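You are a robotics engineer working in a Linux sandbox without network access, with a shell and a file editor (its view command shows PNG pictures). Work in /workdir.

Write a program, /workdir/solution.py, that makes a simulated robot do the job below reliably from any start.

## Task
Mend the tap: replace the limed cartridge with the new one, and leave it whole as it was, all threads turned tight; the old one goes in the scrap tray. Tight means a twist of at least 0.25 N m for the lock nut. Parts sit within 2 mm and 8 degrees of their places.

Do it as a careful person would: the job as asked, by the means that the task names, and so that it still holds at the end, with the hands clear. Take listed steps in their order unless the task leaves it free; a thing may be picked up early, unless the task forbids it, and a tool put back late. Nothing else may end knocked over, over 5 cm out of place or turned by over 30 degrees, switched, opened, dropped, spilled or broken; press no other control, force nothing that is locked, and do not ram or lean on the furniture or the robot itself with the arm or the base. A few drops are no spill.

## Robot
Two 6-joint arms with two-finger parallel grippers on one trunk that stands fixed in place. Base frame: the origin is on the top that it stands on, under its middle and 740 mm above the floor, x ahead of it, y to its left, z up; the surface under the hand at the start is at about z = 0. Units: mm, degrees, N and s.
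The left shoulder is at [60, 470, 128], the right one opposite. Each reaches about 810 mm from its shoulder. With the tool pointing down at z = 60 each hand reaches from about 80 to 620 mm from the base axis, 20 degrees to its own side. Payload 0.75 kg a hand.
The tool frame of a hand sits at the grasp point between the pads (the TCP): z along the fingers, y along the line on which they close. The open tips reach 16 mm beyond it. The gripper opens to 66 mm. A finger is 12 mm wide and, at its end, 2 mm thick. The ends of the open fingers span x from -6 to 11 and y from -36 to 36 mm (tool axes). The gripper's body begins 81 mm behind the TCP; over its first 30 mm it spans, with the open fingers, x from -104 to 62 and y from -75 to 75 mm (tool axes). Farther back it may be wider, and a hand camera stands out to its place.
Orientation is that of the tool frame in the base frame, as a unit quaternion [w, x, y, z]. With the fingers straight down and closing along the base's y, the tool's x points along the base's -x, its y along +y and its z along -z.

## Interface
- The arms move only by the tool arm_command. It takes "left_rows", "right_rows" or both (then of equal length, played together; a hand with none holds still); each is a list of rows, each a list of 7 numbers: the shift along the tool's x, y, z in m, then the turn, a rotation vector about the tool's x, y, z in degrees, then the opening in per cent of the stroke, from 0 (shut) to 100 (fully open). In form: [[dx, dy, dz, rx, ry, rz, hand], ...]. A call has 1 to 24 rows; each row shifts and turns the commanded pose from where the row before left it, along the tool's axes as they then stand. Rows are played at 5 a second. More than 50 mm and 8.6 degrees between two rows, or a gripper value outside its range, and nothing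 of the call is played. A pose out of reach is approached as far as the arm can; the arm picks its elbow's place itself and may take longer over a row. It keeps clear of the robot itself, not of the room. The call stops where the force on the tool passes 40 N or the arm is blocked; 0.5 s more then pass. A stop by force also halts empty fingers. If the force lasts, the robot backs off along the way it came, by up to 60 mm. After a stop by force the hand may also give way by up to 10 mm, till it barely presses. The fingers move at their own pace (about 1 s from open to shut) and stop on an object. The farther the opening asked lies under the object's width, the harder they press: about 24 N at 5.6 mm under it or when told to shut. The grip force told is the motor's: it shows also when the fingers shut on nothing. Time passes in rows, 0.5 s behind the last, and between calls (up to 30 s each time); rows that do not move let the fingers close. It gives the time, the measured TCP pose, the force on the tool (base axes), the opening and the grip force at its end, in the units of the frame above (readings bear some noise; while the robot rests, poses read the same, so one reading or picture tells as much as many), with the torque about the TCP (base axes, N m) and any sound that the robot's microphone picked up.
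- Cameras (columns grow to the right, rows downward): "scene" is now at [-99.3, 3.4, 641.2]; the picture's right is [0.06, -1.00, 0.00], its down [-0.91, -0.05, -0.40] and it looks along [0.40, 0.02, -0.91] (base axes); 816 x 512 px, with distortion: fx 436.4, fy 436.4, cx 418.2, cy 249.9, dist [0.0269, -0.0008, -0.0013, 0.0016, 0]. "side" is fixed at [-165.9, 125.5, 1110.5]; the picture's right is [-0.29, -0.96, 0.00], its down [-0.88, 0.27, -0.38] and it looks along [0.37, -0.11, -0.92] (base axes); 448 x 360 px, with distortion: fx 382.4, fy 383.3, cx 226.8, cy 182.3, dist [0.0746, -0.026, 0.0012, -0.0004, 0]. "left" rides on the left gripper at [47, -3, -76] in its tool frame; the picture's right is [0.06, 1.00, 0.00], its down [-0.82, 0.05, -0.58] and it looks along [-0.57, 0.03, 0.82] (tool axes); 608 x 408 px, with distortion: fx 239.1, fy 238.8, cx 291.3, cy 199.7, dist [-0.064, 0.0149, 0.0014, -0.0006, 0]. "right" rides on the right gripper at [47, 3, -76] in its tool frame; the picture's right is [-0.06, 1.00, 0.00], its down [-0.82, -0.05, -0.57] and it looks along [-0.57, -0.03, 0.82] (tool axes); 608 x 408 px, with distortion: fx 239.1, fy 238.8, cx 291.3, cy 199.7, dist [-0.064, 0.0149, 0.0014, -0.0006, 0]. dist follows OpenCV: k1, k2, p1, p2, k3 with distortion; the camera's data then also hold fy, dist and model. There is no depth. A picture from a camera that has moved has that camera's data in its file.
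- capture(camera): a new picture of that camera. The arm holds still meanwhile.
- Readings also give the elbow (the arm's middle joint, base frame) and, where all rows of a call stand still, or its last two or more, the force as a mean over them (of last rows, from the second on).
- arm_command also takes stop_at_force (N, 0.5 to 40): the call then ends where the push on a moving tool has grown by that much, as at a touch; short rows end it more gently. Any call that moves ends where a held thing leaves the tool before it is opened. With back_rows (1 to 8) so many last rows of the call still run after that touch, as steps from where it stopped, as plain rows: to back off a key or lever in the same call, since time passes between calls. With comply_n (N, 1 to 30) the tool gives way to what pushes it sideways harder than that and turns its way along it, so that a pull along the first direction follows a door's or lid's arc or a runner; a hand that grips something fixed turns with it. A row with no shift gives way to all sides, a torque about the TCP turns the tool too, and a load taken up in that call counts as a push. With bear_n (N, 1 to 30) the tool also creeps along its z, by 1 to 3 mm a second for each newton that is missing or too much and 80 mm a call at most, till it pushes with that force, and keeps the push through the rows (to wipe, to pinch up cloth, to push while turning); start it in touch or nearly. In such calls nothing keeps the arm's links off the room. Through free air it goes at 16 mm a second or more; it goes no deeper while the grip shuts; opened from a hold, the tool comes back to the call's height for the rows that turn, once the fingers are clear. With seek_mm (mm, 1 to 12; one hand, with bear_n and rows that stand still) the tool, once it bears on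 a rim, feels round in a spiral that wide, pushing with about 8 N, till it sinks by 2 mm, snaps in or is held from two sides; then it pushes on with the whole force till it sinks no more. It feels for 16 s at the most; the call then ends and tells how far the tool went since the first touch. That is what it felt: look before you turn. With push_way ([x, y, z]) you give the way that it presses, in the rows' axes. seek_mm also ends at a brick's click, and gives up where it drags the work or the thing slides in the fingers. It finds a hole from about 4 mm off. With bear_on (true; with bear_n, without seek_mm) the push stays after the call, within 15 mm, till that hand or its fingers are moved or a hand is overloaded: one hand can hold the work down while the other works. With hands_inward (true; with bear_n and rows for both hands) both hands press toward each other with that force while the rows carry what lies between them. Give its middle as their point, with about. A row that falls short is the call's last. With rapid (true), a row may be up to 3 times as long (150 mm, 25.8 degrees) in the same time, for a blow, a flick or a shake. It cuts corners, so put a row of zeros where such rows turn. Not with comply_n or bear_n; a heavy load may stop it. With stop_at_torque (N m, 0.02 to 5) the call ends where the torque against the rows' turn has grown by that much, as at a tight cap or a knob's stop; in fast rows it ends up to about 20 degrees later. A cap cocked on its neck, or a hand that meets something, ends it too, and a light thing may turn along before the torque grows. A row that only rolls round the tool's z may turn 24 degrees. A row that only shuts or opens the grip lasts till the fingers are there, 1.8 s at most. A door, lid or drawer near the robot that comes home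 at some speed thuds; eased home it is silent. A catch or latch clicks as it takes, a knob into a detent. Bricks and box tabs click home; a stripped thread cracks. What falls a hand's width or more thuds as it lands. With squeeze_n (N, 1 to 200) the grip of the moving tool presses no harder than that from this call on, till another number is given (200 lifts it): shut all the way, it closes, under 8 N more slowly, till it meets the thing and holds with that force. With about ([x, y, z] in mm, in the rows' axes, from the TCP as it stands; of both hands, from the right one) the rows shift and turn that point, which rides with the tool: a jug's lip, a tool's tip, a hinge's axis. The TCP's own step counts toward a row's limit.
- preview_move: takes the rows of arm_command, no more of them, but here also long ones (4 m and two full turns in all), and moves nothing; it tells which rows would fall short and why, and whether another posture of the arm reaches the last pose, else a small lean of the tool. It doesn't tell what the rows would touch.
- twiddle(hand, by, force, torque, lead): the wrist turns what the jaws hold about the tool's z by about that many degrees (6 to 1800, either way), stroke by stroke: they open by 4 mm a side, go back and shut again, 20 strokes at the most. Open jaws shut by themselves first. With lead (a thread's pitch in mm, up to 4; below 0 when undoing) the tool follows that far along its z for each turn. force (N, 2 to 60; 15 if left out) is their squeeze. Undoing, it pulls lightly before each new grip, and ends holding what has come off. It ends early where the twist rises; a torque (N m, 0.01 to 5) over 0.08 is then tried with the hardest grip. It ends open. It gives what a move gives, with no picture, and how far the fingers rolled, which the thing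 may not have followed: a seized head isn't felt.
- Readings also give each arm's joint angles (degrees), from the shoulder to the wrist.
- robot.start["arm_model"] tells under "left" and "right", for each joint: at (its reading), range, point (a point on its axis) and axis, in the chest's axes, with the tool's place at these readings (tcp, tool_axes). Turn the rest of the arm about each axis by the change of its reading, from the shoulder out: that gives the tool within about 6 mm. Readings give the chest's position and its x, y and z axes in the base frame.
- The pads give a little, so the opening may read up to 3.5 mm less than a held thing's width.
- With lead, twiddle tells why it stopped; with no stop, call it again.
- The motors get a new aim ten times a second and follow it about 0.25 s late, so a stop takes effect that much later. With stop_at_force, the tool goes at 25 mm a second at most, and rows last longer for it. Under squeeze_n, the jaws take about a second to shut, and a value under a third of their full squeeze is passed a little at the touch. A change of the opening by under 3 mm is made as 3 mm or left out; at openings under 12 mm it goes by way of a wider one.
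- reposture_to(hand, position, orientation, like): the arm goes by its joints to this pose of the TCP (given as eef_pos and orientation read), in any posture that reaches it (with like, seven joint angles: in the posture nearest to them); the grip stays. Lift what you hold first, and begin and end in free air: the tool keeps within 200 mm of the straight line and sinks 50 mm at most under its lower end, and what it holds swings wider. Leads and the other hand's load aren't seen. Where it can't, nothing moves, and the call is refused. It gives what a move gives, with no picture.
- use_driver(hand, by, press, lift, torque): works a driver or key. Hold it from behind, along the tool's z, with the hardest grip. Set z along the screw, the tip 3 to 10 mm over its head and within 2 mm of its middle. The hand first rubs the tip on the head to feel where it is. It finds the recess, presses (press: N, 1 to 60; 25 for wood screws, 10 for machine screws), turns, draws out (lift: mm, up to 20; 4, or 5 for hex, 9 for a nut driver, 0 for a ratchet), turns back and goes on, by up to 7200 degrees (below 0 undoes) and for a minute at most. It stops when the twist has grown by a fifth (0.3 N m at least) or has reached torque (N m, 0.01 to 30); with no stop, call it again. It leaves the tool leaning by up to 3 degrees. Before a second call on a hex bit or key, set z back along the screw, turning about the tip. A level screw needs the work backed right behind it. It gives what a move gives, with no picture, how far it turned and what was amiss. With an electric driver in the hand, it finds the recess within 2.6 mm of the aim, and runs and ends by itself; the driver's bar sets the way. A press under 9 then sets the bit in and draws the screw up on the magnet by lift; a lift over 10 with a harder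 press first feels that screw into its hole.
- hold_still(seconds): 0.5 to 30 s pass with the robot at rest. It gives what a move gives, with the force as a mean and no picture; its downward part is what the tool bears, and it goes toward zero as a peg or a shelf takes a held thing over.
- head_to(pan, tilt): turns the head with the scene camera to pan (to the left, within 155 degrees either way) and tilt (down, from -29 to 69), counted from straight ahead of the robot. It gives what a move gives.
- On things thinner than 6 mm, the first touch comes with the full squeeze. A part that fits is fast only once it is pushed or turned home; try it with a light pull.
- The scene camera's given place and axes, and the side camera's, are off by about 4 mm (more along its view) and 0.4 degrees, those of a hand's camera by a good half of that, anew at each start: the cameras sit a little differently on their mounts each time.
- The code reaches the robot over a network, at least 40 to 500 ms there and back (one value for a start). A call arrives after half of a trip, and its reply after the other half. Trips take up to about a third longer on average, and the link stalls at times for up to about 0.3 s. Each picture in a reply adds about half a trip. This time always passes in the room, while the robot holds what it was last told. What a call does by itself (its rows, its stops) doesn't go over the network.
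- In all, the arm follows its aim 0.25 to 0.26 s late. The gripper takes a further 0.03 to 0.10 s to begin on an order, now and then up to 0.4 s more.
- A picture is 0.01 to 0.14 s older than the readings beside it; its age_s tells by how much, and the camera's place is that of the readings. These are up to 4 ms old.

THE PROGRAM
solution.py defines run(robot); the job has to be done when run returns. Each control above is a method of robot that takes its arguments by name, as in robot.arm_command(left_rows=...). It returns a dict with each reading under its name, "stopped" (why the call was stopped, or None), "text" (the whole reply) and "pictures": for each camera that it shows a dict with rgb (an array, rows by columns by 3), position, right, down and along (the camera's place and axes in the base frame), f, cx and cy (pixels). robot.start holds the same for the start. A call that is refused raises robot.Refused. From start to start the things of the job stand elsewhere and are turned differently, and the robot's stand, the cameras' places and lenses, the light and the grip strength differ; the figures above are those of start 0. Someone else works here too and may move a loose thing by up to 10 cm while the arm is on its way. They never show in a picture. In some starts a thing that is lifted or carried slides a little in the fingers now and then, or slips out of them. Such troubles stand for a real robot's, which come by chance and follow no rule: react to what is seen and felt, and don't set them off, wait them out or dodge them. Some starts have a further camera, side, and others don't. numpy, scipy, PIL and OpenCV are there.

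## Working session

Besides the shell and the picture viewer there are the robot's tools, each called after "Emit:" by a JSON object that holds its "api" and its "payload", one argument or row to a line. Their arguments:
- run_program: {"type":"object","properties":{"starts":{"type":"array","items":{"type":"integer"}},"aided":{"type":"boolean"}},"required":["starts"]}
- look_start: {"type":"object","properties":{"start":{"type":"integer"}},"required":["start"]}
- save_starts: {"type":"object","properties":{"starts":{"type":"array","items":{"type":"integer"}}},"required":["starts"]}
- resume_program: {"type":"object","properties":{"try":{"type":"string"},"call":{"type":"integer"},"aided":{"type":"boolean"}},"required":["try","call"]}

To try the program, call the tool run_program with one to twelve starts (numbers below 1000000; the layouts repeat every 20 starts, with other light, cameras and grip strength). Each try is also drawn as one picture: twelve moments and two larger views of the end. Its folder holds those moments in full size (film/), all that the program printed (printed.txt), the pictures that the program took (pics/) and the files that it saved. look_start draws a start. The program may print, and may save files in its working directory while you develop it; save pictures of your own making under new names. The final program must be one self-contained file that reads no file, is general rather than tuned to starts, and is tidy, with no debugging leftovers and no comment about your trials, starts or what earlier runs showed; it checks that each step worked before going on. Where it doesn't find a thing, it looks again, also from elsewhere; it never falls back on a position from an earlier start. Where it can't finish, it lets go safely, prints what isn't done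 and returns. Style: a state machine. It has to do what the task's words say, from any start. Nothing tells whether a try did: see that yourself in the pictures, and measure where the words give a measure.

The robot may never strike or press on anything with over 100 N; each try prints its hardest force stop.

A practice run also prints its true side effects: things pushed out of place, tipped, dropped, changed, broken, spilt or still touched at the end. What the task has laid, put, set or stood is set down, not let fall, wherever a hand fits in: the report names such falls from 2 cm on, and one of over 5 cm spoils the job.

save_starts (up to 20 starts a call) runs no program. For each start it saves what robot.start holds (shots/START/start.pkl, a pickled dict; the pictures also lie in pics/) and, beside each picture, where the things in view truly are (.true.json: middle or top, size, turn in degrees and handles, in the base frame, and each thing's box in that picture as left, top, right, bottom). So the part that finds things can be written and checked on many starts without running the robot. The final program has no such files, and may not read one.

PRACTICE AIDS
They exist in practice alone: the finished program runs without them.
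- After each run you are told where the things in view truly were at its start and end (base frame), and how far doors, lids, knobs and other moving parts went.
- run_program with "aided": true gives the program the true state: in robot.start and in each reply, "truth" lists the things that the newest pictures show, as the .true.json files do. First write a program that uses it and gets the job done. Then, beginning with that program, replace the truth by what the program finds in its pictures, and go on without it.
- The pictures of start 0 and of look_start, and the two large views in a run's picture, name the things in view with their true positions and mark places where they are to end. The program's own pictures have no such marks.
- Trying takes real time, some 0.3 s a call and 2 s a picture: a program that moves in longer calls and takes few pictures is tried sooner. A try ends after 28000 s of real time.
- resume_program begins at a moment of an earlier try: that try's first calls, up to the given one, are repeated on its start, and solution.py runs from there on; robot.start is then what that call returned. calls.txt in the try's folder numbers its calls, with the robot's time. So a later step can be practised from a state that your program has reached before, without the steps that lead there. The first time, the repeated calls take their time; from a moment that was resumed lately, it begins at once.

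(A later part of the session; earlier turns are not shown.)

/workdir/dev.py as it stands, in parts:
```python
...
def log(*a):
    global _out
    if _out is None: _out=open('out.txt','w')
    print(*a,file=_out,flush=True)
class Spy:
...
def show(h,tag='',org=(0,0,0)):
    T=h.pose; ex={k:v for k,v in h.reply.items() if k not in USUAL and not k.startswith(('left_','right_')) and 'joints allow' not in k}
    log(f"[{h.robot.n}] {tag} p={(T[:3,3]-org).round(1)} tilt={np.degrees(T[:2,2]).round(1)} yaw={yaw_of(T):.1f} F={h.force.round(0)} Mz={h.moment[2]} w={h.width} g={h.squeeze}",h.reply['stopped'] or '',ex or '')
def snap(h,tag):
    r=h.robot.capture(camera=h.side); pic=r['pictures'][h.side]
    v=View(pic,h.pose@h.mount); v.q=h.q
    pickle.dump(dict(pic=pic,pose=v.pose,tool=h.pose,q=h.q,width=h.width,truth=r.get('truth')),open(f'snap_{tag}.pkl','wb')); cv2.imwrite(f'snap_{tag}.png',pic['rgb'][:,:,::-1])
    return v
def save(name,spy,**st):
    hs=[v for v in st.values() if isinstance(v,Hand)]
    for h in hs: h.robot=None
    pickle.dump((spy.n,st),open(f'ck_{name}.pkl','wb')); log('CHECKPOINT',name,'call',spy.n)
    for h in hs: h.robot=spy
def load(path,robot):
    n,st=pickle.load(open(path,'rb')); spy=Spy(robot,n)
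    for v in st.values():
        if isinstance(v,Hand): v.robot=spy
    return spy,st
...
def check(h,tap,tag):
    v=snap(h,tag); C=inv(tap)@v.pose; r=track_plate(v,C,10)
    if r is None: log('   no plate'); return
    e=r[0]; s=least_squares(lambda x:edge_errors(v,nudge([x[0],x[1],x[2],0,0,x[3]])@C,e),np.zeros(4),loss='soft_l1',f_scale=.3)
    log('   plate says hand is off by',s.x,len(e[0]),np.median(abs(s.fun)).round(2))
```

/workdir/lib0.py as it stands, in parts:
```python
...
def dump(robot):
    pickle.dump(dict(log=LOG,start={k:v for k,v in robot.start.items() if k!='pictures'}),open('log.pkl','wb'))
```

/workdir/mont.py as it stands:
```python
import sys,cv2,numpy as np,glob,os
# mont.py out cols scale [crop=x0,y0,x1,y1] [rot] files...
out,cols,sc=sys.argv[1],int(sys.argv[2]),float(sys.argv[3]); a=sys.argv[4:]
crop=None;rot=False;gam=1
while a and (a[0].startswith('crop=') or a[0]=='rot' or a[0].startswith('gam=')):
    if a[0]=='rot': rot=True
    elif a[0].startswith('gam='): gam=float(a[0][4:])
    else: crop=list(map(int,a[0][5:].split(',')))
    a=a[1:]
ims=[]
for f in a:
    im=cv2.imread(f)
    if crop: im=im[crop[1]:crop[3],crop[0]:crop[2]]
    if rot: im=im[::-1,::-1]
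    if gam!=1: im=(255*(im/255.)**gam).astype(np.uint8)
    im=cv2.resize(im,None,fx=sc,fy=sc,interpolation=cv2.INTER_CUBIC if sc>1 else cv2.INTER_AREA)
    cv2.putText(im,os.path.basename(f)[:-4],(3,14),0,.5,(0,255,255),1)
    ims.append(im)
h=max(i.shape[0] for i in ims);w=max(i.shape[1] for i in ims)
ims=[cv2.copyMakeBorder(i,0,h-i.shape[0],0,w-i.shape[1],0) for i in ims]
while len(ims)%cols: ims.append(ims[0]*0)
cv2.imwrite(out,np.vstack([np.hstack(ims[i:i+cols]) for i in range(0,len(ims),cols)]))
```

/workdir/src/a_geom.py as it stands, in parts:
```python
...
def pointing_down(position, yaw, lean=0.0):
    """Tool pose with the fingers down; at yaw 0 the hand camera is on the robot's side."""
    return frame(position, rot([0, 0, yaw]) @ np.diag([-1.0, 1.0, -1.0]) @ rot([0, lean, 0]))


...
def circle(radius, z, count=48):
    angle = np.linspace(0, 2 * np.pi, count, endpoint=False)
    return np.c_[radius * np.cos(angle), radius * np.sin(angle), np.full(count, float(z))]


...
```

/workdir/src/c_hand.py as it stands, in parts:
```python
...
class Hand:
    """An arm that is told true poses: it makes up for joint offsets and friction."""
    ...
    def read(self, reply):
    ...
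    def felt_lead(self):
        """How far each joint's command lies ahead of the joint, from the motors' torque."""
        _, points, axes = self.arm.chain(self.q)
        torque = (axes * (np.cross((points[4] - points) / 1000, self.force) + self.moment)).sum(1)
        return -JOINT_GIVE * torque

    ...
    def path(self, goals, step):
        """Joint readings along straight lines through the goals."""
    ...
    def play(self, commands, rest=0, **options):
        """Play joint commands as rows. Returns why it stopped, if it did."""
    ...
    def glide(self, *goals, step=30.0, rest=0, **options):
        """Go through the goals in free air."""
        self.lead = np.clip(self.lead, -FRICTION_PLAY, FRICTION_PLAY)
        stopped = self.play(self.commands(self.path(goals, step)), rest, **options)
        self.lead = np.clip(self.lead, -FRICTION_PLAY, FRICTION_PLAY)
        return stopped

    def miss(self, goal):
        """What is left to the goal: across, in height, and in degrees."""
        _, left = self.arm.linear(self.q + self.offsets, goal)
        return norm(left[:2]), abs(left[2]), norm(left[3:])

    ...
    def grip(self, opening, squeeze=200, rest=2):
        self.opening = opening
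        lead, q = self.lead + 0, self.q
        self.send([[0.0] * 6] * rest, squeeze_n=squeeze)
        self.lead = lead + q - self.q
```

```bash
cd /workdir; cat $(ls -d runs/*/ | tail -1)out.txt
```

```text
0 (np.float64(2.6422362961090133), np.float64(3.428034662653829), np.float64(0.7563095065298384)) 82
-45 (np.float64(1.864623388273939), np.float64(1.856833482360031), np.float64(1.0347319653304732)) 57
-90 (np.float64(1.4768387180411064), np.float64(3.436016394194695), np.float64(0.43337954068633966)) 70
-135 (np.float64(0.6304535550663922), np.float64(2.6427985816101796), np.float64(0.17962104889206337)) 62
-180 (np.float64(2.543589882390318), np.float64(1.345092907533882), np.float64(0.5049215093755428)) 89
-180 (np.float64(1.2606862314553469), np.float64(1.6091100436520378), np.float64(0.8129378605922365)) 97
calib [ -0.41   1.13  -0.6   -0.95   1.61  -2.19   1.04   1.54  -3.95   0.04  -0.04  -0.02 237.6  122.76  -0.18] 0.16150333231615732
[13] glide p=[  0.4   0.3 179.4] tilt=[0.1 0.1] yaw=179.8 F=[-1. -1.  2.] Mz=0.05 w=65.9 g=0.1  
[14]   corr p=[ -0.1  -0.9 179.6] tilt=[-0.2 -0.3] yaw=179.8 F=[-0. -1. -2.] Mz=0.02 w=65.9 g=0.1  
[15]   corr p=[  1.4  -0.2 180.6] tilt=[ 0.7 -0. ] yaw=179.8 F=[ 1. -2. -2.] Mz=-0.06 w=65.9 g=0.1  
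[16]   corr p=[ -1.4   0.4 180.1] tilt=[-0.2  0.3] yaw=179.8 F=[-3.  4. -1.] Mz=0.07 w=65.9 g=0.1  
[17]   corr p=[  2.1   0.5 180. ] tilt=[0.4 0.3] yaw=179.8 F=[-2.  3. -1.] Mz=0.09 w=65.9 g=0.2  
[18]   corr p=[ -1.6  -0.5 179.4] tilt=[-0.1 -0.1] yaw=179.8 F=[ 2. -4.  1.] Mz=-0.07 w=65.9 g=0.1  
   plate says hand is off by [-0.39  0.18 -0.21  0.03] 90 0.14
[20] glide p=[  2.5   1.4 174.6] tilt=[0.4 0.4] yaw=-90.2 F=[-0. -1.  2.] Mz=-0.09 w=65.9 g=0.0  
[21]   corr p=[ -0.6   0.4 174.9] tilt=[ 0.  -0.1] yaw=-90.2 F=[ 3. -4.  0.] Mz=-0.06 w=65.9 g=0.1  
[22]   corr p=[ -1.5   0.8 175.2] tilt=[-0.2  0. ] yaw=-90.2 F=[-2.  6. -2.] Mz=-0.04 w=65.9 g=0.0  
[23]   corr p=[  2.6   0.3 175.1] tilt=[0.4 0.1] yaw=-90.0 F=[-3.  4. -2.] Mz=0.0 w=65.9 g=0.0  
[24]   corr p=[ -0.6   0.8 174.4] tilt=[-0.3 -0.1] yaw=-90.5 F=[ 2. -6.  1.] Mz=0.07 w=65.9 g=0.0  
[25]   corr p=[  0.9   1.2 175. ] tilt=[0.5 0.3] yaw=-90.5 F=[-2.  6. -2.] Mz=-0.06 w=65.9 g=0.1  
   plate says hand is off by [-0.36 -0.27 -0.2   0.08] 59 0.15
[27] glide p=[  0.   -1.1 200. ] tilt=[-0.1  0.1] yaw=-120.0 F=[-1.  0. -3.] Mz=0.07 w=65.9 g=0.0  
[28]   corr p=[  3.7   0.9 201.2] tilt=[0.7 0.1] yaw=-120.5 F=[ 2. -4.  1.] Mz=0.01 w=65.9 g=0.1  
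[29]   corr p=[ -1.3  -0.5 200.5] tilt=[-0.1 -0. ] yaw=-120.4 F=[ 4. -5.  1.] Mz=-0.09 w=65.9 g=0.0  
[30]   corr p=[  1.7   1.1 200.2] tilt=[0.5 0.2] yaw=-120.1 F=[ 2. -5.  2.] Mz=-0.06 w=65.9 g=0.0  
[31]   corr p=[  0.1   0.3 200.2] tilt=[-0.1 -0. ] yaw=-120.1 F=[-3.  5. -3.] Mz=0.07 w=65.9 g=0.1  
[32]   corr p=[  2.1   1.  199.6] tilt=[0.3 0.5] yaw=-120.1 F=[-1.  5. -1.] Mz=-0.06 w=65.9 g=0.0  
   plate says hand is off by [-0.13 -0.36 -0.34  0.03] 66 0.14
[34] glide p=[ -1.7  -1.8 175. ] tilt=[ 0.  -0.2] yaw=179.8 F=[ 1. -1.  1.] Mz=0.09 w=65.9 g=0.0  
[35]   corr p=[  0.1   1.6 173.1] tilt=[0.2 0.7] yaw=179.1 F=[-1.  1.  1.] Mz=0.08 w=65.9 g=0.0  
[36]   corr p=[  0.2  -1.8 176.1] tilt=[-0.1 -0.3] yaw=179.5 F=[-0. -1. -4.] Mz=-0.05 w=65.9 g=0.0  
[37]   corr p=[  2.3   0.1 176.6] tilt=[ 0.5 -0. ] yaw=179.8 F=[ 2. -6.  0.] Mz=-0.07 w=65.9 g=0.2  
[38]   corr p=[ -0.7  -0.4 173.7] tilt=[-0.  0.] yaw=-179.7 F=[1. 1. 1.] Mz=-0.09 w=65.9 g=0.0  
[39]   corr p=[ -1.1   0.1 174.6] tilt=[-0.3  0. ] yaw=179.8 F=[ 0. -0. -3.] Mz=0.08 w=65.9 g=0.0  
   plate says hand is off by [-0.2  -0.04 -0.49  0.05] 93 0.17
CHECKPOINT cal call 40
[41] down p=[  2.6   0.6 139.1] tilt=[0.4 0.2] yaw=-179.8 F=[1. 0. 2.] Mz=-0.02 w=65.9 g=0.1  
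   plate says hand is off by [-0.08  0.49 -0.41 -0.02] 88 0.19
[43] shut p=[  2.1  -1.3 137.4] tilt=[ 0.5 -0.3] yaw=-179.8 F=[ 0. -3.  2.] Mz=0.03 w=43.1 g=33.0  
   plate says hand is off by [-0.03  0.03 -0.14  0.02] 84 0.15
[45] pull p=[  2.   -1.5 138.5] tilt=[ 0.5 -0.2] yaw=-179.8 F=[ 1. -4. -6.] Mz=-0.01 w=43.1 g=33.3  
[46] pull p=[  1.9  -1.3 141.3] tilt=[0.3 0. ] yaw=-179.7 F=[ 1. -3. -6.] Mz=-0.04 w=43.1 g=33.0  
[47] pull p=[  1.9  -1.3 143.9] tilt=[0.2 0.1] yaw=-179.7 F=[ 1. -6. -6.] Mz=0.04 w=43.1 g=33.2  
[48] pull p=[  1.7  -1.4 147.4] tilt=[0.  0.4] yaw=-179.6 F=[ 2. -7. -8.] Mz=0.03 w=43.1 g=32.7  
[49] pull p=[  0.9  -0.1 153.1] tilt=[-0.3  0.8] yaw=-179.6 F=[ 0. -5. -3.] Mz=0.02 w=43.1 g=33.2  
[50] pull p=[  0.3   5.  155.2] tilt=[-0.6  1.9] yaw=-179.5 F=[ 0. -1. -4.] Mz=-0.02 w=43.1 g=32.8  
[51] pull p=[  0.2   4.9 160. ] tilt=[-0.7  2. ] yaw=-179.5 F=[-0. -0. -4.] Mz=-0.05 w=43.1 g=33.1  
[52] pull p=[  0.5   4.8 164.8] tilt=[-0.7  2. ] yaw=-179.5 F=[ 0. -1. -4.] Mz=-0.02 w=43.1 g=32.6  
[53] pull p=[  0.7   4.8 169.8] tilt=[-0.6  1.9] yaw=-179.4 F=[-0. -0. -3.] Mz=0.01 w=43.1 g=33.2  
[54] pull p=[  0.7   5.1 174.8] tilt=[-0.6  2. ] yaw=-179.4 F=[ 0. -0. -4.] Mz=-0.01 w=43.1 g=32.7  
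   plate says hand is off by [-0.26  0.15 -0.04 -0.01] 87 0.13
CHECKPOINT leverup call 56
```

```bash
cd /workdir; cat > solution.py <<'EOF'
import sys; sys.path.insert(0,'/workdir')
from dev import *
def run(robot):
    T={t['name']:t for t in robot.start['truth']}
    spy=Spy(robot); h=Hand(spy,'left'); c=T['dome cover']['centre']
    h.glide(pointing_down([c[0],c[1],190],-170),rest=2)
    q0=h.q.copy(); aim=h.q+h.lead; a0=aim.copy(); rec=[]
    def to(d,rest=1):
        nonlocal aim
        h.lead=aim-h.q; aim=a0+d; h.play([aim],rest); rec.append((d,h.q-q0,h.felt_lead()))
    for d in (1.5,-1.5,1.5,-1.5): to(d)
    for d in np.r_[np.arange(-1.35,1.3,.15),np.arange(1.05,-1.3,-.15)]: to(d)
    for d in (1.5,1.5,1.5,0.3,-0.3,0.6,-0.6,0.75,-0.75,0.9,-0.9): to(d)
    pickle.dump(rec,open('rec.pkl','wb'))
EOF
cat > plot.py <<'EOF'
import cv2,numpy as np
def plot(series,lim,size=(300,300),title=''):
    im=np.full((size[1],size[0],3),255,np.uint8); (x0,x1),(y0,y1)=lim
    P=lambda x,y:(int((x-x0)/(x1-x0)*size[0]),int(size[1]-(y-y0)/(y1-y0)*size[1]))
    for g in np.arange(-5,5,.5): cv2.line(im,P(g,y0),P(g,y1),(225,)*3); cv2.line(im,P(x0,g),P(x1,g),(225,)*3)
    for (x,y),c in zip(series,[(200,0,0),(0,0,220),(0,150,0),(0,0,0)]):
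        for i in range(len(x)):
            cv2.circle(im,P(x[i],y[i]),2,c,-1)
            if i: cv2.line(im,P(x[i-1],y[i-1]),P(x[i],y[i]),c,1,cv2.LINE_AA)
    cv2.putText(im,title,(3,14),0,.5,(0,0,0),1); return im
EOF
```

```text
(no output)
```

Emit:
{"api": "run_program", "payload": {
  "starts": [12,4,6],
  "aided": true
}}

```text
start 12: the program ran to its end; ended at 55 s after 51 calls; force stops 0; side effects: none; picture: runs/006_start12/film.png
truly, at the start (base frame, mm): cartridge middle [82.0, 215.0, 40.0], turned 89.0 degrees; dome cover middle [238.0, 120.0, 95.0], turned -90.0 degrees; tap lever middle [204.0, 120.0, 132.0], turned -90.0 degrees; scrap tray top [168.0, -110.0, 4.0], turned -97.0 degrees; toilet roll middle [418.0, -500.0, 49.0], turned -11.0 degrees; leaflet middle [507.0, 131.0, 133.0], turned -102.0 degrees; airer arm middle [498.0, -220.0, 6.0], turned 6.0 degrees
truly, at the end (base frame, mm): cartridge middle [82.0, 215.0, 40.0], turned 89.0 degrees; dome cover middle [238.0, 120.0, 95.0], turned -90.0 degrees; tap lever middle [204.0, 120.0, 132.0], turned -90.0 degrees; scrap tray top [168.0, -110.0, 4.0], turned -97.0 degrees; leaflet middle [507.0, 131.0, 133.0], turned -102.0 degrees; toilet roll middle [418.0, -500.0, 49.0], turned -11.0 degrees; scrap tray middle [168.0, -110.0, 15.0], turned -97.0 degrees; airer arm middle [498.0, -220.0, 6.0], turned 6.0 degrees

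start 4: the program ran to its end; ended at 58 s after 51 calls; force stops 0; side effects: none; picture: runs/006_start4/film.png
truly, at the start (base frame, mm): cartridge middle [414.0, 127.0, 40.0], turned 58.0 degrees; dome cover middle [338.0, 20.0, 95.0], turned -90.0 degrees; tap lever middle [304.0, 20.0, 132.0], turned -90.0 degrees; scrap tray top [236.0, -158.0, 4.0], turned -121.0 degrees; scrap tray middle [236.0, -158.0, 15.0], turned -121.0 degrees; leaflet middle [606.0, 2.0, 133.0], turned -101.0 degrees
truly, at the end (base frame, mm): cartridge middle [414.0, 127.0, 40.0], turned 58.0 degrees; dome cover middle [338.0, 20.0, 95.0], turned -90.0 degrees; tap lever middle [304.0, 20.0, 132.0], turned -90.0 degrees; scrap tray top [236.0, -158.0, 4.0], turned -121.0 degrees; scrap tray middle [236.0, -158.0, 15.0], turned -121.0 degrees; leaflet middle [606.0, 2.0, 133.0], turned -101.0 degrees

start 6: the program ran to its end; ended at 66 s after 51 calls; force stops 0; side effects: none; picture: runs/006_start6/film.png
truly, at the start (base frame, mm): cartridge middle [94.0, 196.0, 40.0], turned -95.0 degrees; dome cover middle [188.0, 70.0, 95.0], turned -90.0 degrees; tap lever middle [154.0, 70.0, 132.0], turned -90.0 degrees; scrap tray top [91.0, -208.0, 4.0], turned -79.0 degrees; toilet roll middle [368.0, -550.0, 49.0], turned -11.0 degrees; leaflet middle [424.0, -1.0, 133.0], turned -81.0 degrees; airer arm middle [448.0, -270.0, 6.0], turned 6.0 degrees
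truly, at the end (base frame, mm): cartridge middle [94.0, 196.0, 40.0], turned -95.0 degrees; dome cover middle [188.0, 70.0, 95.0], turned -90.0 degrees; tap lever middle [154.0, 70.0, 132.0], turned -90.0 degrees; scrap tray top [91.0, -208.0, 4.0], turned -79.0 degrees; leaflet middle [424.0, -1.0, 133.0], turned -81.0 degrees; toilet roll middle [368.0, -550.0, 49.0], turned -11.0 degrees; scrap tray middle [91.0, -208.0, 15.0], turned -79.0 degrees; airer arm middle [448.0, -270.0, 6.0], turned 6.0 degrees
```

```bash
cd /workdir; cat > t9.py <<'EOF'
from plot import *
import pickle,glob
rows=[]
for f in sorted(glob.glob('runs/006_*/rec.pkl')):
    r=pickle.load(open(f,'rb')); d=np.array([x[0] for x in r]); q=np.array([x[1] for x in r])
    rows.append(np.hstack([plot([(d[:4],q[:4,j]),(d[3:-11],q[3:-11,j]),(d[-11:],q[-11:,j])],((-1.7,1.7),(-1.7,1.7)),title=f[5:16]+' J%d'%(j+1)) for j in range(6)]))
cv2.imwrite('v/a.png',np.vstack(rows))
EOF
python3 t9.py
```

```text
(no output)
```

View /workdir/v/a.png

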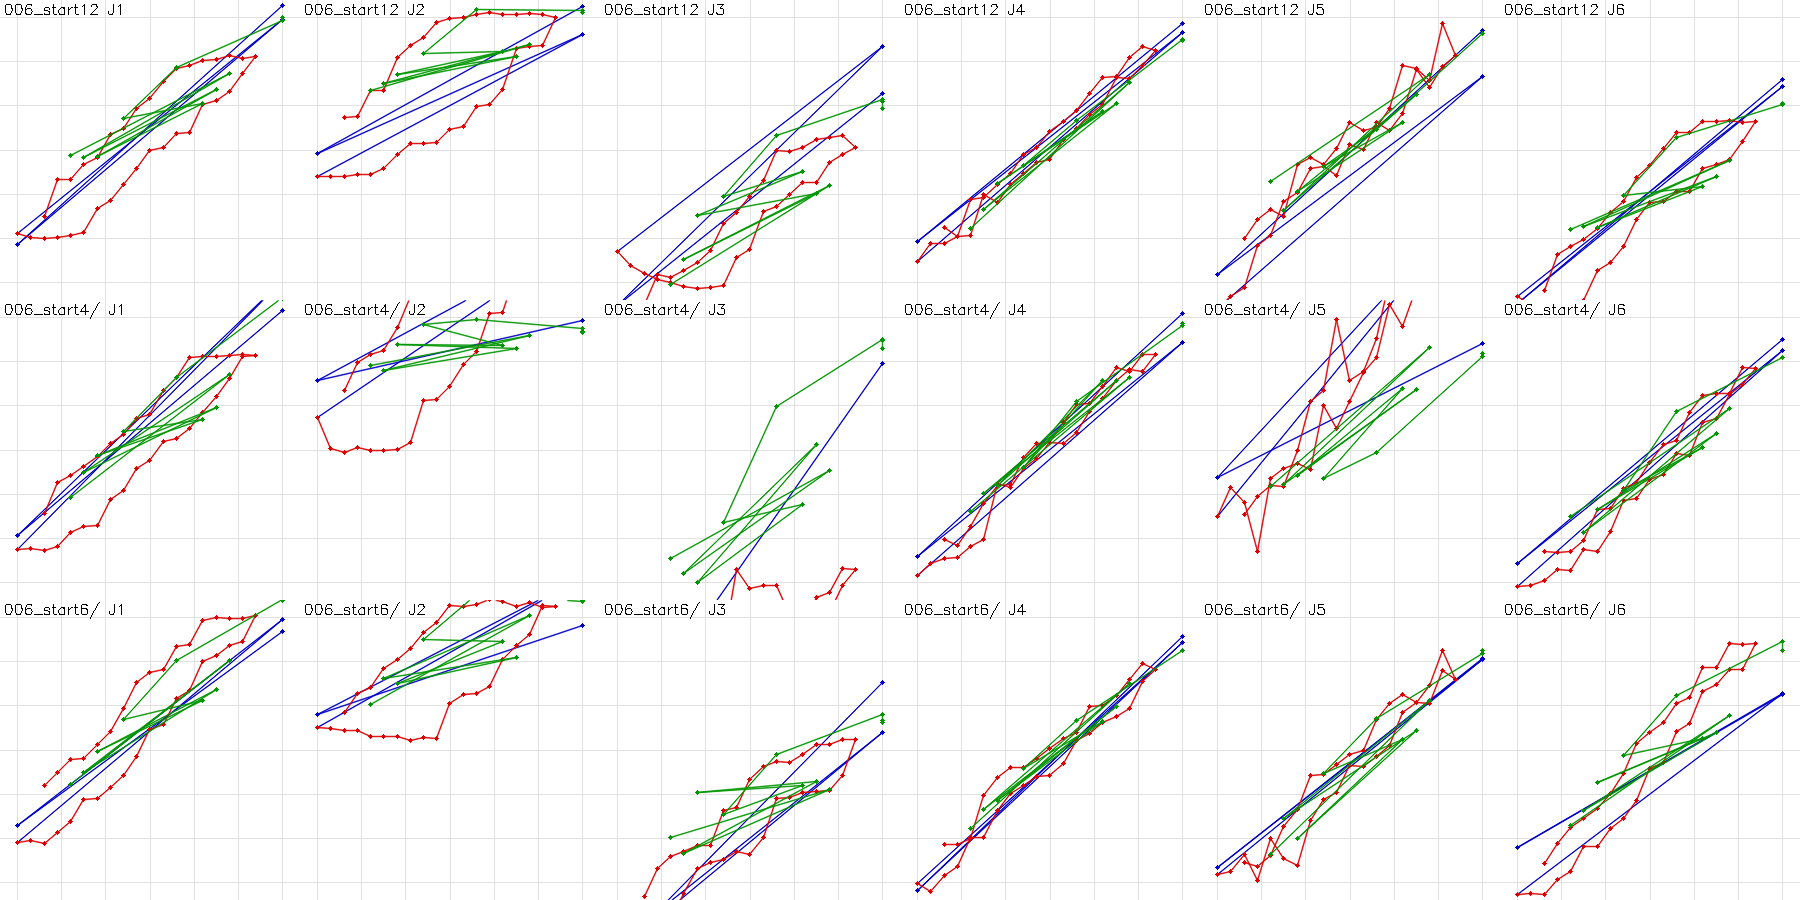

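```bash
cd /workdir; sed -i 's/^FRICTION_PLAY = np.array(\[[^]]*\])/FRICTION_PLAY = np.array([0.32, 0.50, 0.40, 0.06, 0.06, 0.28])/; s/^JOINT_GIVE = np.array(\[[^]]*\])/JOINT_GIVE = np.array([0.72, 0.72, 0.72, 1.4, 1.4, 4.0])/' src/c_hand.py; R=runs/005_start12; python3 mont.py v/a.png 3 2 gam=0.7 crop=140,0,450,300 $R/snap_lever_open.png $R/snap_lever_shut.png $R/snap_lever_up.png
```

```text
(no output)
```

View /workdir/v/a.png

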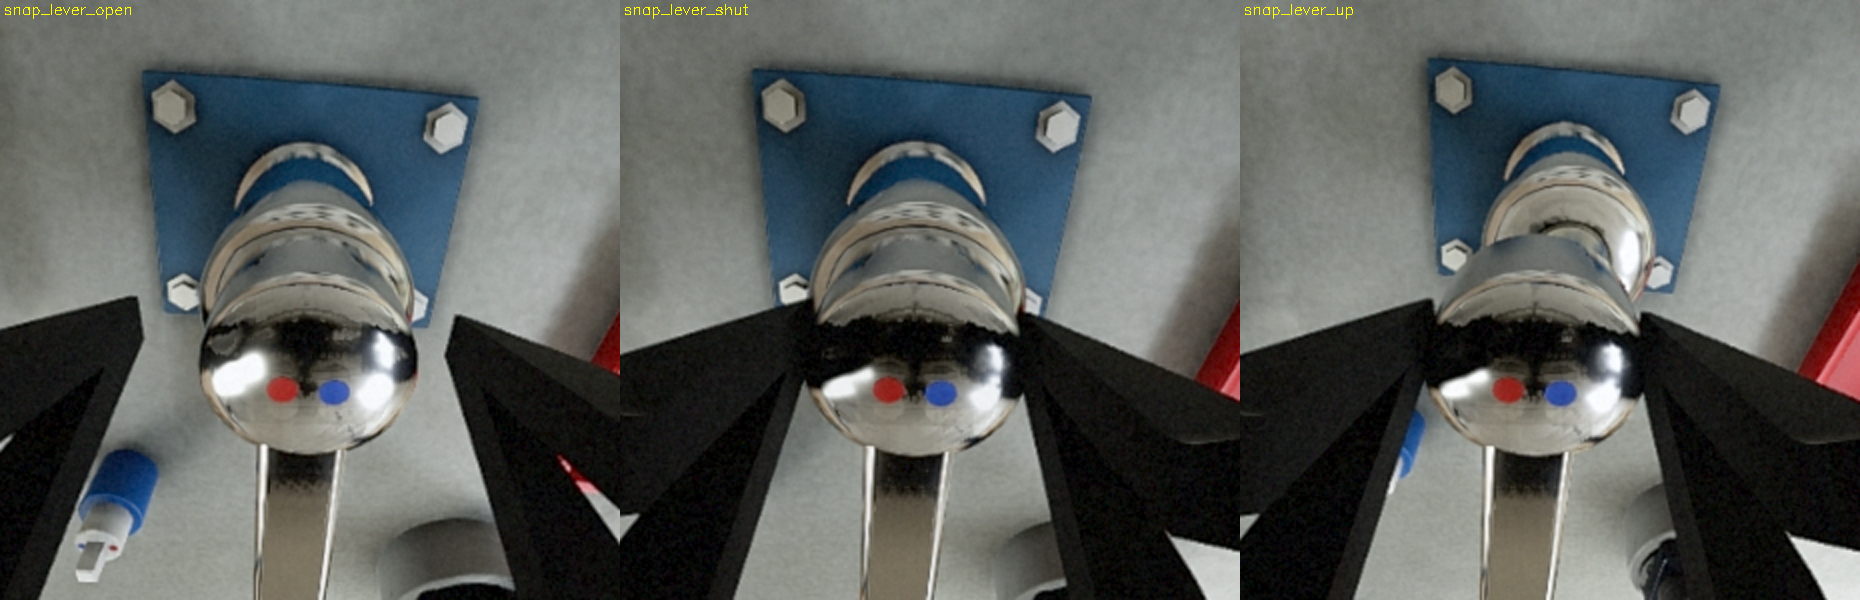

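```bash
cd /workdir; cat >> dev.py <<'EOF'
def goto(h,G,o,tag,n=2,step=30):
    h.glide(G,step=step,rest=1); s=[np.round(h.miss(G),1)]
    for i in range(n):
        m=h.miss(G)
        if m[0]<.5 and m[1]<1.5 and m[2]<.6: break
        h.glide(G,rest=1); s.append(np.round(h.miss(G),1))
    show(h,tag+' '+' '.join(str(x) for x in s),o)
def truth(h,*names):
    for n,t in h.robot.truth.items():
        if any(k in n for k in names): log('      ',t)
EOF
cat > solution.py <<'EOF'
import sys; sys.path.insert(0,'/workdir')
from dev import *
def run(robot):
    spy,st=load('/workdir/runs/005_start12/ck_leverup.pkl',robot); h,tap=st['h'],st['tap']; o=tap[:3,3]
    P=lambda x,y,z,yaw,lean=0: tap@pointing_down([x,y,z],yaw,lean)
    goto(h,P(60,130,175,-180),o,'over'); goto(h,P(60,130,35,-180),o,'low')
    for z in (28,24,22,20,18,16): h.glide(P(60,130,z,-180),rest=2); show(h,f'z{z}',o)
    snap(h,'a0'); h.grip(66,rest=4); show(h,'open',o); snap(h,'a1')
    goto(h,P(60,130,90,-180),o,'up'); snap(h,'a2'); truth(h,'lever')
    goto(h,P(60,130,175,-180),o,'up'); goto(h,P(0,0,175,-180),o,'tap'); check(h,tap,'a3')
    goto(h,P(70,0,160,-180,-20),o,'tap'); check(h,tap,'a4')
    goto(h,P(0,0,160,-180),o,'tap'); goto(h,P(0,0,130,-180),o,'tap',step=10)
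    goto(h,P(0,0,108,-180),o,'dome',n=0,step=5); check(h,tap,'a5')
    h.grip(0,rest=6); show(h,'shut',o); check(h,tap,'a6'); truth(h,'dome','lim')
    save('dome',spy,h=h,tap=tap)
    for z in range(112,135,4): h.glide(P(0,0,z,-180),rest=1); show(h,f'pull{z}',o)
    check(h,tap,'a7'); truth(h,'dome','lim','nut')
    save('dome2',spy,h=h,tap=tap)
EOF
```

```text
(no output)
```

Emit:
{"api": "resume_program", "payload": {
  "try": "005_start12",
  "call": 56,
  "aided": true
}}

```text
start 12: the program ran to its end; ended at 109 s after 45 calls; force stops 0; side effects: mx dome is still touched; picture: runs/007_start12/film.png
truly, at the start (base frame, mm): cartridge middle [82.0, 215.0, 40.0], turned 89.0 degrees; dome cover middle [238.0, 120.0, 95.0], turned -90.0 degrees; tap lever middle [204.0, 120.0, 132.0], turned -90.0 degrees; scrap tray top [168.0, -110.0, 4.0], turned -97.0 degrees; toilet roll middle [418.0, -500.0, 49.0], turned -11.0 degrees; leaflet middle [507.0, 131.0, 133.0], turned -102.0 degrees; airer arm middle [498.0, -220.0, 6.0], turned 6.0 degrees
truly, at the end (base frame, mm): cartridge middle [82.0, 215.0, 40.0], turned 89.0 degrees; dome cover middle [238.0, 121.0, 120.0], turned -90.0 degrees; tap lever middle [265.0, 250.0, 17.0], turned -91.0 degrees; lock nut middle [238.0, 120.0, 93.0], turned -90.0 degrees; limed cartridge middle [238.0, 120.0, 93.0], turned -90.0 degrees; scrap tray top [168.0, -110.0, 4.0], turned -97.0 degrees; leaflet middle [507.0, 131.0, 133.0], turned -102.0 degrees; scrap tray middle [168.0, -110.0, 15.0], turned -97.0 degrees; toilet roll middle [418.0, -500.0, 49.0], turned -11.0 degrees; airer arm middle [498.0, -220.0, 6.0], turned 6.0 degrees
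```

```bash
cd /workdir; R=$(ls -d runs/*/ | tail -1); cat ${R}out.txt; python3 mont.py v/a.png 4 1.5 gam=0.7 crop=140,0,450,300 $R/snap_a*.png
```

```text
[59] over [1.5 0.6 0.4] [1.3 0.5 0.3] [0.6 0.5 0.3] p=[ 60.5 130.4 175.5] tilt=[ 0.1 -0.2] yaw=180.0 F=[-3.  3. -2.] Mz=-0.05 w=43.1 g=32.9  
[61] low [1.4 1.6 0.3] [0.3 0.6 0.2] p=[ 60.3 129.5  34.4] tilt=[-0.2  0. ] yaw=179.9 F=[ 1. -0.  0.] Mz=0.07 w=43.1 g=32.8  
[62] z28 p=[ 59.9 130.4  26.5] tilt=[-0.2  0.3] yaw=179.6 F=[ 0. -0.  1.] Mz=0.02 w=43.1 g=33.2  
[63] z24 p=[ 59.9 130.5  23.5] tilt=[0.  0.1] yaw=179.6 F=[ 0. -1.  1.] Mz=-0.09 w=43.1 g=32.9  
[64] z22 p=[ 59.2 130.4  21.2] tilt=[-0.4  0.1] yaw=180.0 F=[-2.  1.  1.] Mz=-0.06 w=43.1 g=32.4  
[65] z20 p=[ 59.6 130.3  20.1] tilt=[-0.2  0.3] yaw=-179.9 F=[-1.  2.  6.] Mz=-0.08 w=43.1 g=32.4  
[66] z18 p=[ 61.  129.2  20. ] tilt=[ 0.2 -0. ] yaw=179.9 F=[-2.  0. 11.] Mz=0.09 w=43.1 g=33.1  
[67] z16 p=[ 61.4 129.1  18.7] tilt=[ 0.4 -0.4] yaw=-180.0 F=[-3.  2. 18.] Mz=0.06 w=42.9 g=32.3  
[69] open p=[ 61.8 129.4  18.8] tilt=[ 0.6 -0.3] yaw=179.9 F=[0. 0. 0.] Mz=0.01 w=65.9 g=0.1  
[72] up [0.6 6.8 0.3] [0.4 0.4 0.4] p=[ 60.1 129.8  90.4] tilt=[-0.3 -0. ] yaw=179.7 F=[-0. -0. -3.] Mz=-0.02 w=65.9 g=0.1  
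       {'name': 'tap lever', 'centre': [265.0, 250.0, 17.0], 'size': [44.0, 111.0, 33.0], 'yaw': -91.0, 'tilt': 0, 'foot_top_z': [0.0, 33.0]}
[76] up [1.  1.4 0.4] [0.7 2.4 0.4] [0.9 0.3 0.1] p=[ 59.5 129.7 174.7] tilt=[-0.   0.1] yaw=179.8 F=[1. 0. 2.] Mz=0.03 w=65.9 g=0.1  
[79] tap [2.4 1.8 0.5] [2.1 1.  0.4] [3.8 0.2 0.5] p=[  1.1  -3.6 175.2] tilt=[ 0.3 -0.4] yaw=179.8 F=[ 4. -4.  2.] Mz=0.01 w=65.9 g=0.1  
   plate says hand is off by [-0.31  0.11 -0.04 -0.  ] 93 0.17
[83] tap [2.9 1.9 0.3] [2.  1.8 0.4] [0.6 2.5 0.2] p=[ 70.1  -0.8 157.5] tilt=[-19.4   0.1] yaw=179.7 F=[ 5. -5.  1.] Mz=0.08 w=65.9 g=0.0  
   plate says hand is off by [ 0.03 -0.02  1.82  0.15] 86 0.13
[87] tap [1.6 0.9 0.4] [1.8 0.7 0.1] [1.9 0.5 0.3] p=[  0.4   1.9 159.5] tilt=[-0.   0.2] yaw=-180.0 F=[-3.  4. -2.] Mz=0.06 w=65.9 g=0.1  
[90] tap [1.  0.3 0.4] [1.8 1.3 0.4] [1.3 0.5 0.2] p=[ -0.6  -1.2 129.5] tilt=[ 0.1 -0.2] yaw=179.8 F=[-1. -1. -1.] Mz=0.06 w=65.9 g=0.1  
[91] dome [0.5 1.2 0.2] p=[  0.4  -0.3 109.2] tilt=[ 0.  -0.1] yaw=179.7 F=[ 1. -1.  2.] Mz=0.1 w=65.9 g=0.1  
   plate says hand is off by [ 0.1   0.3  -0.5   0.06] 83 0.17
[93] shut p=[  0.6  -0.8 108.7] tilt=[ 0.  -0.3] yaw=179.6 F=[-1.  0.  2.] Mz=0.07 w=53.0 g=33.0  
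   plate says hand is off by [ 0.03  0.46 -0.54  0.06] 77 0.16
       {'name': 'dome cover', 'centre': [238.0, 121.0, 95.0], 'size': [54.0, 54.0, 38.0], 'yaw': -90.0, 'tilt': 0, 'foot_top_z': [76.0, 115.0]}
       {'name': 'limed cartridge', 'centre': [238.0, 120.0, 93.0], 'size': [35.0, 35.0, 80.0], 'yaw': -90.0, 'tilt': 0, 'foot_top_z': [54.0, 133.0]}
CHECKPOINT dome call 94
[95] pull112 p=[  0.3  -0.9 111. ] tilt=[-0.1 -0.1] yaw=179.6 F=[ 1. -2. -4.] Mz=-0.04 w=53.0 g=32.8  
[96] pull116 p=[  0.4  -0.8 115.3] tilt=[-0.1 -0. ] yaw=179.6 F=[ 1. -4. -5.] Mz=-0.04 w=53.0 g=32.7  
[97] pull120 p=[  0.1  -0.9 120.6] tilt=[0.3 0.1] yaw=179.9 F=[ 2. -2. -5.] Mz=-0.08 w=53.0 g=32.4  
[98] pull124 p=[  0.3  -0.9 125.1] tilt=[ 0.3 -0.3] yaw=179.9 F=[ 1. -4. -4.] Mz=0.06 w=53.0 g=33.9  
[99] pull128 p=[  0.3  -0.9 129.2] tilt=[ 0.2 -0.2] yaw=179.9 F=[ 2. -3. -5.] Mz=0.07 w=53.0 g=32.4  
[100] pull132 p=[  0.4  -0.8 133.3] tilt=[ 0.3 -0.3] yaw=179.9 F=[ 0. -5. -6.] Mz=0.02 w=53.0 g=33.2  
   plate says hand is off by [-0.31  0.24 -0.37  0.06] 83 0.19
       {'name': 'dome cover', 'centre': [238.0, 121.0, 120.0], 'size': [54.0, 54.0, 38.0], 'yaw': -90.0, 'tilt': 0, 'foot_top_z': [100.0, 139.0]}
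       {'name': 'limed cartridge', 'centre': [238.0, 120.0, 93.0], 'size': [35.0, 35.0, 80.0], 'yaw': -90.0, 'tilt': 0, 'foot_top_z': [54.0, 133.0]}
       {'name': 'lock nut', 'centre': [238.0, 120.0, 93.0], 'size': [48.0, 48.0, 30.0], 'yaw': -90.0, 'tilt': 0, 'foot_top_z': [78.0, 108.0]}
CHECKPOINT dome2 call 101
```

```bash
cd /workdir; cat > solution.py <<'EOF'
import sys; sys.path.insert(0,'/workdir')
from dev import *
def run(robot):
    spy,st=load('/workdir/runs/007_start12/ck_dome2.pkl',robot); h,tap=st['h'],st['tap']; o=tap[:3,3]
    P=lambda x,y,z,yaw,lean=0: tap@pointing_down([x,y,z],yaw,lean)
    h.glide(P(0,0,178,-180),step=5,rest=1); show(h,'up',o); check(h,tap,'a0')
    h.glide(P(60,210,178,-180)); goto(h,P(60,210,45,-180),o,'low',n=1)
    h.glide(P(60,210,25,-180),step=2,stop_at_force=4); show(h,'touch',o)
    h.grip(66,rest=4); show(h,'open',o)
    h.glide(P(60,210,90,-180),step=10,rest=1); snap(h,'a1'); truth(h,'dome')
    h.glide(P(60,210,175,-180),P(70,0,160,-180,-20),rest=1); check(h,tap,'a2')
    goto(h,P(0,0,160,-180),o,'tap',n=1); check(h,tap,'a3'); goto(h,P(0,0,130,-180),o,'tap',step=10,n=1)
    goto(h,P(0,0,101,-180),o,'nut',n=0,step=5); check(h,tap,'a4'); truth(h,'nut','ring','seal')
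    save('nut',spy,h=h,tap=tap)
    h.grip(0,rest=6); show(h,'shut',o); check(h,tap,'a5')
    r=spy.twiddle(hand='left',by=-360,force=40,lead=-1.5); h.read(r); show(h,'tw',o); log([l for l in r['text'].split('\n') if not l.startswith(('right','chest','head'))]); check(h,tap,'a6'); truth(h,'nut','ring','seal')
    save('nut2',spy,h=h,tap=tap)
EOF
```

```text
(no output)
```

Emit:
{"api": "resume_program", "payload": {
  "try": "007_start12",
  "call": 101,
  "aided": true
}}

```text
start 12: the program ran to its end; ended at 192 s after 22 calls; force stops 0; side effects: none; picture: runs/008_start12/film.png
truly, at the start (base frame, mm): cartridge middle [82.0, 215.0, 40.0], turned 89.0 degrees; dome cover middle [238.0, 120.0, 95.0], turned -90.0 degrees; tap lever middle [204.0, 120.0, 132.0], turned -90.0 degrees; scrap tray top [168.0, -110.0, 4.0], turned -97.0 degrees; toilet roll middle [418.0, -500.0, 49.0], turned -11.0 degrees; leaflet middle [507.0, 131.0, 133.0], turned -102.0 degrees; airer arm middle [498.0, -220.0, 6.0], turned 6.0 degrees
truly, at the end (base frame, mm): cartridge middle [82.0, 215.0, 40.0], turned 89.0 degrees; pressure ring middle [238.0, 120.0, 100.0], turned -90.0 degrees; dome cover middle [299.0, 329.0, 19.0], turned -89.0 degrees; tap lever middle [265.0, 250.0, 17.0], turned -91.0 degrees; lock nut middle [238.0, 120.0, 94.0], turned -91.0 degrees; limed cartridge middle [238.0, 120.0, 93.0], turned -90.0 degrees; scrap tray top [168.0, -110.0, 4.0], turned -97.0 degrees; leaflet middle [507.0, 131.0, 133.0], turned -102.0 degrees; scrap tray middle [168.0, -110.0, 15.0], turned -97.0 degrees; toilet roll middle [418.0, -500.0, 49.0], turned -11.0 degrees; airer arm middle [498.0, -220.0, 6.0], turned 6.0 degrees
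```

```bash
cd /workdir; R=$(ls -d runs/*/ | tail -1); cat ${R}out.txt; python3 mont.py v/a.png 4 1.5 gam=0.7 crop=140,0,450,300 runs/007_start12/snap_a[235].png $R/snap_a[012356].png
```

```text
[102] up p=[ -0.7   2.5 180. ] tilt=[-0.2  0.2] yaw=180.0 F=[-1. -0. -3.] Mz=0.06 w=53.0 g=32.7  
   plate says hand is off by [-0.25 -0.05 -0.35 -0.  ] 87 0.14
[106] low [1.8 1.6 0.4] [0.6 0.1 0.2] p=[ 61.1 210.1  44.9] tilt=[ 0.1 -0.1] yaw=179.9 F=[-3.  2.  0.] Mz=-0.08 w=53.0 g=32.8  
[107] touch p=[ 60.  209.   33.5] tilt=[ 0.1 -0. ] yaw=-179.8 F=[ 1. -1. -0.] Mz=0.0 w=53.0 g=33.1 stopped in row 8 (left hand): the force on the tool changed by as much as was asked; the commanded pose now lies on the row's line, as far along as the tool got {'stopped in row 8 (left hand)': "the force on the tool changed by as much as was asked; the commanded pose now lies on the row's line, as far along as the tool got"}
[108] open p=[ 58.9 209.8  33.5] tilt=[-0.1  0.2] yaw=-179.9 F=[ 3.  0. -0.] Mz=0.03 w=65.9 g=0.1  
       {'name': 'dome cover', 'centre': [299.0, 329.0, 19.0], 'size': [54.0, 54.0, 38.0], 'yaw': -89.0, 'tilt': 0, 'foot_top_z': [0.0, 39.0]}
   plate says hand is off by [ 0.06 -0.76  1.39  0.1 ] 83 0.13
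[114] tap [3.5 2.8 0.5] [2.4 0.1 0.3] p=[ -2.4  -0.3 160.1] tilt=[0.2 0. ] yaw=179.6 F=[ 2. -5.  1.] Mz=0.04 w=65.9 g=0.0  
   plate says hand is off by [-0.11  0.01 -0.3   0.  ] 90 0.13
[117] tap [1.9 1.  0.2] [1.8 0.5 0.1] p=[  1.4   1.2 129.5] tilt=[ 0.  -0.1] yaw=179.9 F=[ 0. -0.  2.] Mz=-0.09 w=65.9 g=0.0  
[118] nut [1.3 0.7 0.4] p=[ -1.    0.8 100.3] tilt=[-0.2  0.3] yaw=179.9 F=[ 1. -1.  2.] Mz=-0.12 w=65.9 g=0.0  
   plate says hand is off by [ 0.07  0.36 -0.29  0.03] 74 0.13
       {'name': 'lock nut', 'centre': [238.0, 120.0, 93.0], 'size': [48.0, 48.0, 30.0], 'yaw': -90.0, 'tilt': 0, 'foot_top_z': [78.0, 108.0]}
       {'name': 'pressure ring', 'centre': [238.0, 120.0, 99.0], 'size': [35.0, 35.0, 9.0], 'yaw': -90.0, 'tilt': 0, 'foot_top_z': [95.0, 104.0]}
CHECKPOINT nut call 119
[120] shut p=[-2.3 -1.8 99.3] tilt=[ 0.2 -0.2] yaw=179.8 F=[ 1. -0.  0.] Mz=-0.06 w=47.3 g=32.7  
   plate says hand is off by [ 0.04  0.49 -0.29  0.06] 79 0.14
[122] tw p=[ 6.7 -1.7 94.9] tilt=[-0.6  0.5] yaw=-1.9 F=[ 1. -1.  0.] Mz=-0.03 w=65.9 g=0.0  {'fingers rolled': -360.0, 'strokes': 4}
['time: 192.3', 'left_eef_pos: [240.4, 115.8, 99.9]', 'left_orientation: [-0.003, -0.002, 1.0, -0.016]', 'left_force: [1.3, -1.0, 0.4]', 'left_mean force: [0.97, -0.78, -0.06]', 'left_moment: [0.01, 0.06, -0.03]', 'left_gripper_width: 65.9', 'left_grip_force: 0.0', 'left_joint angles: [62.4, 10.7, 0.0, 101.2, 1.3, 66.6, 62.1]', 'left_elbow: [112.8, 369.1, 412.0]', 'fingers rolled: -360.0', 'strokes: 4']
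   plate says hand is off by [-0.95  0.66 -0.11 -0.07] 69 0.2
       {'name': 'lock nut', 'centre': [238.0, 120.0, 94.0], 'size': [48.0, 48.0, 30.0], 'yaw': -91.0, 'tilt': 0, 'foot_top_z': [79.0, 109.0]}
       {'name': 'pressure ring', 'centre': [238.0, 120.0, 100.0], 'size': [35.0, 35.0, 9.0], 'yaw': -90.0, 'tilt': 0, 'foot_top_z': [95.0, 104.0]}
CHECKPOINT nut2 call 123
```

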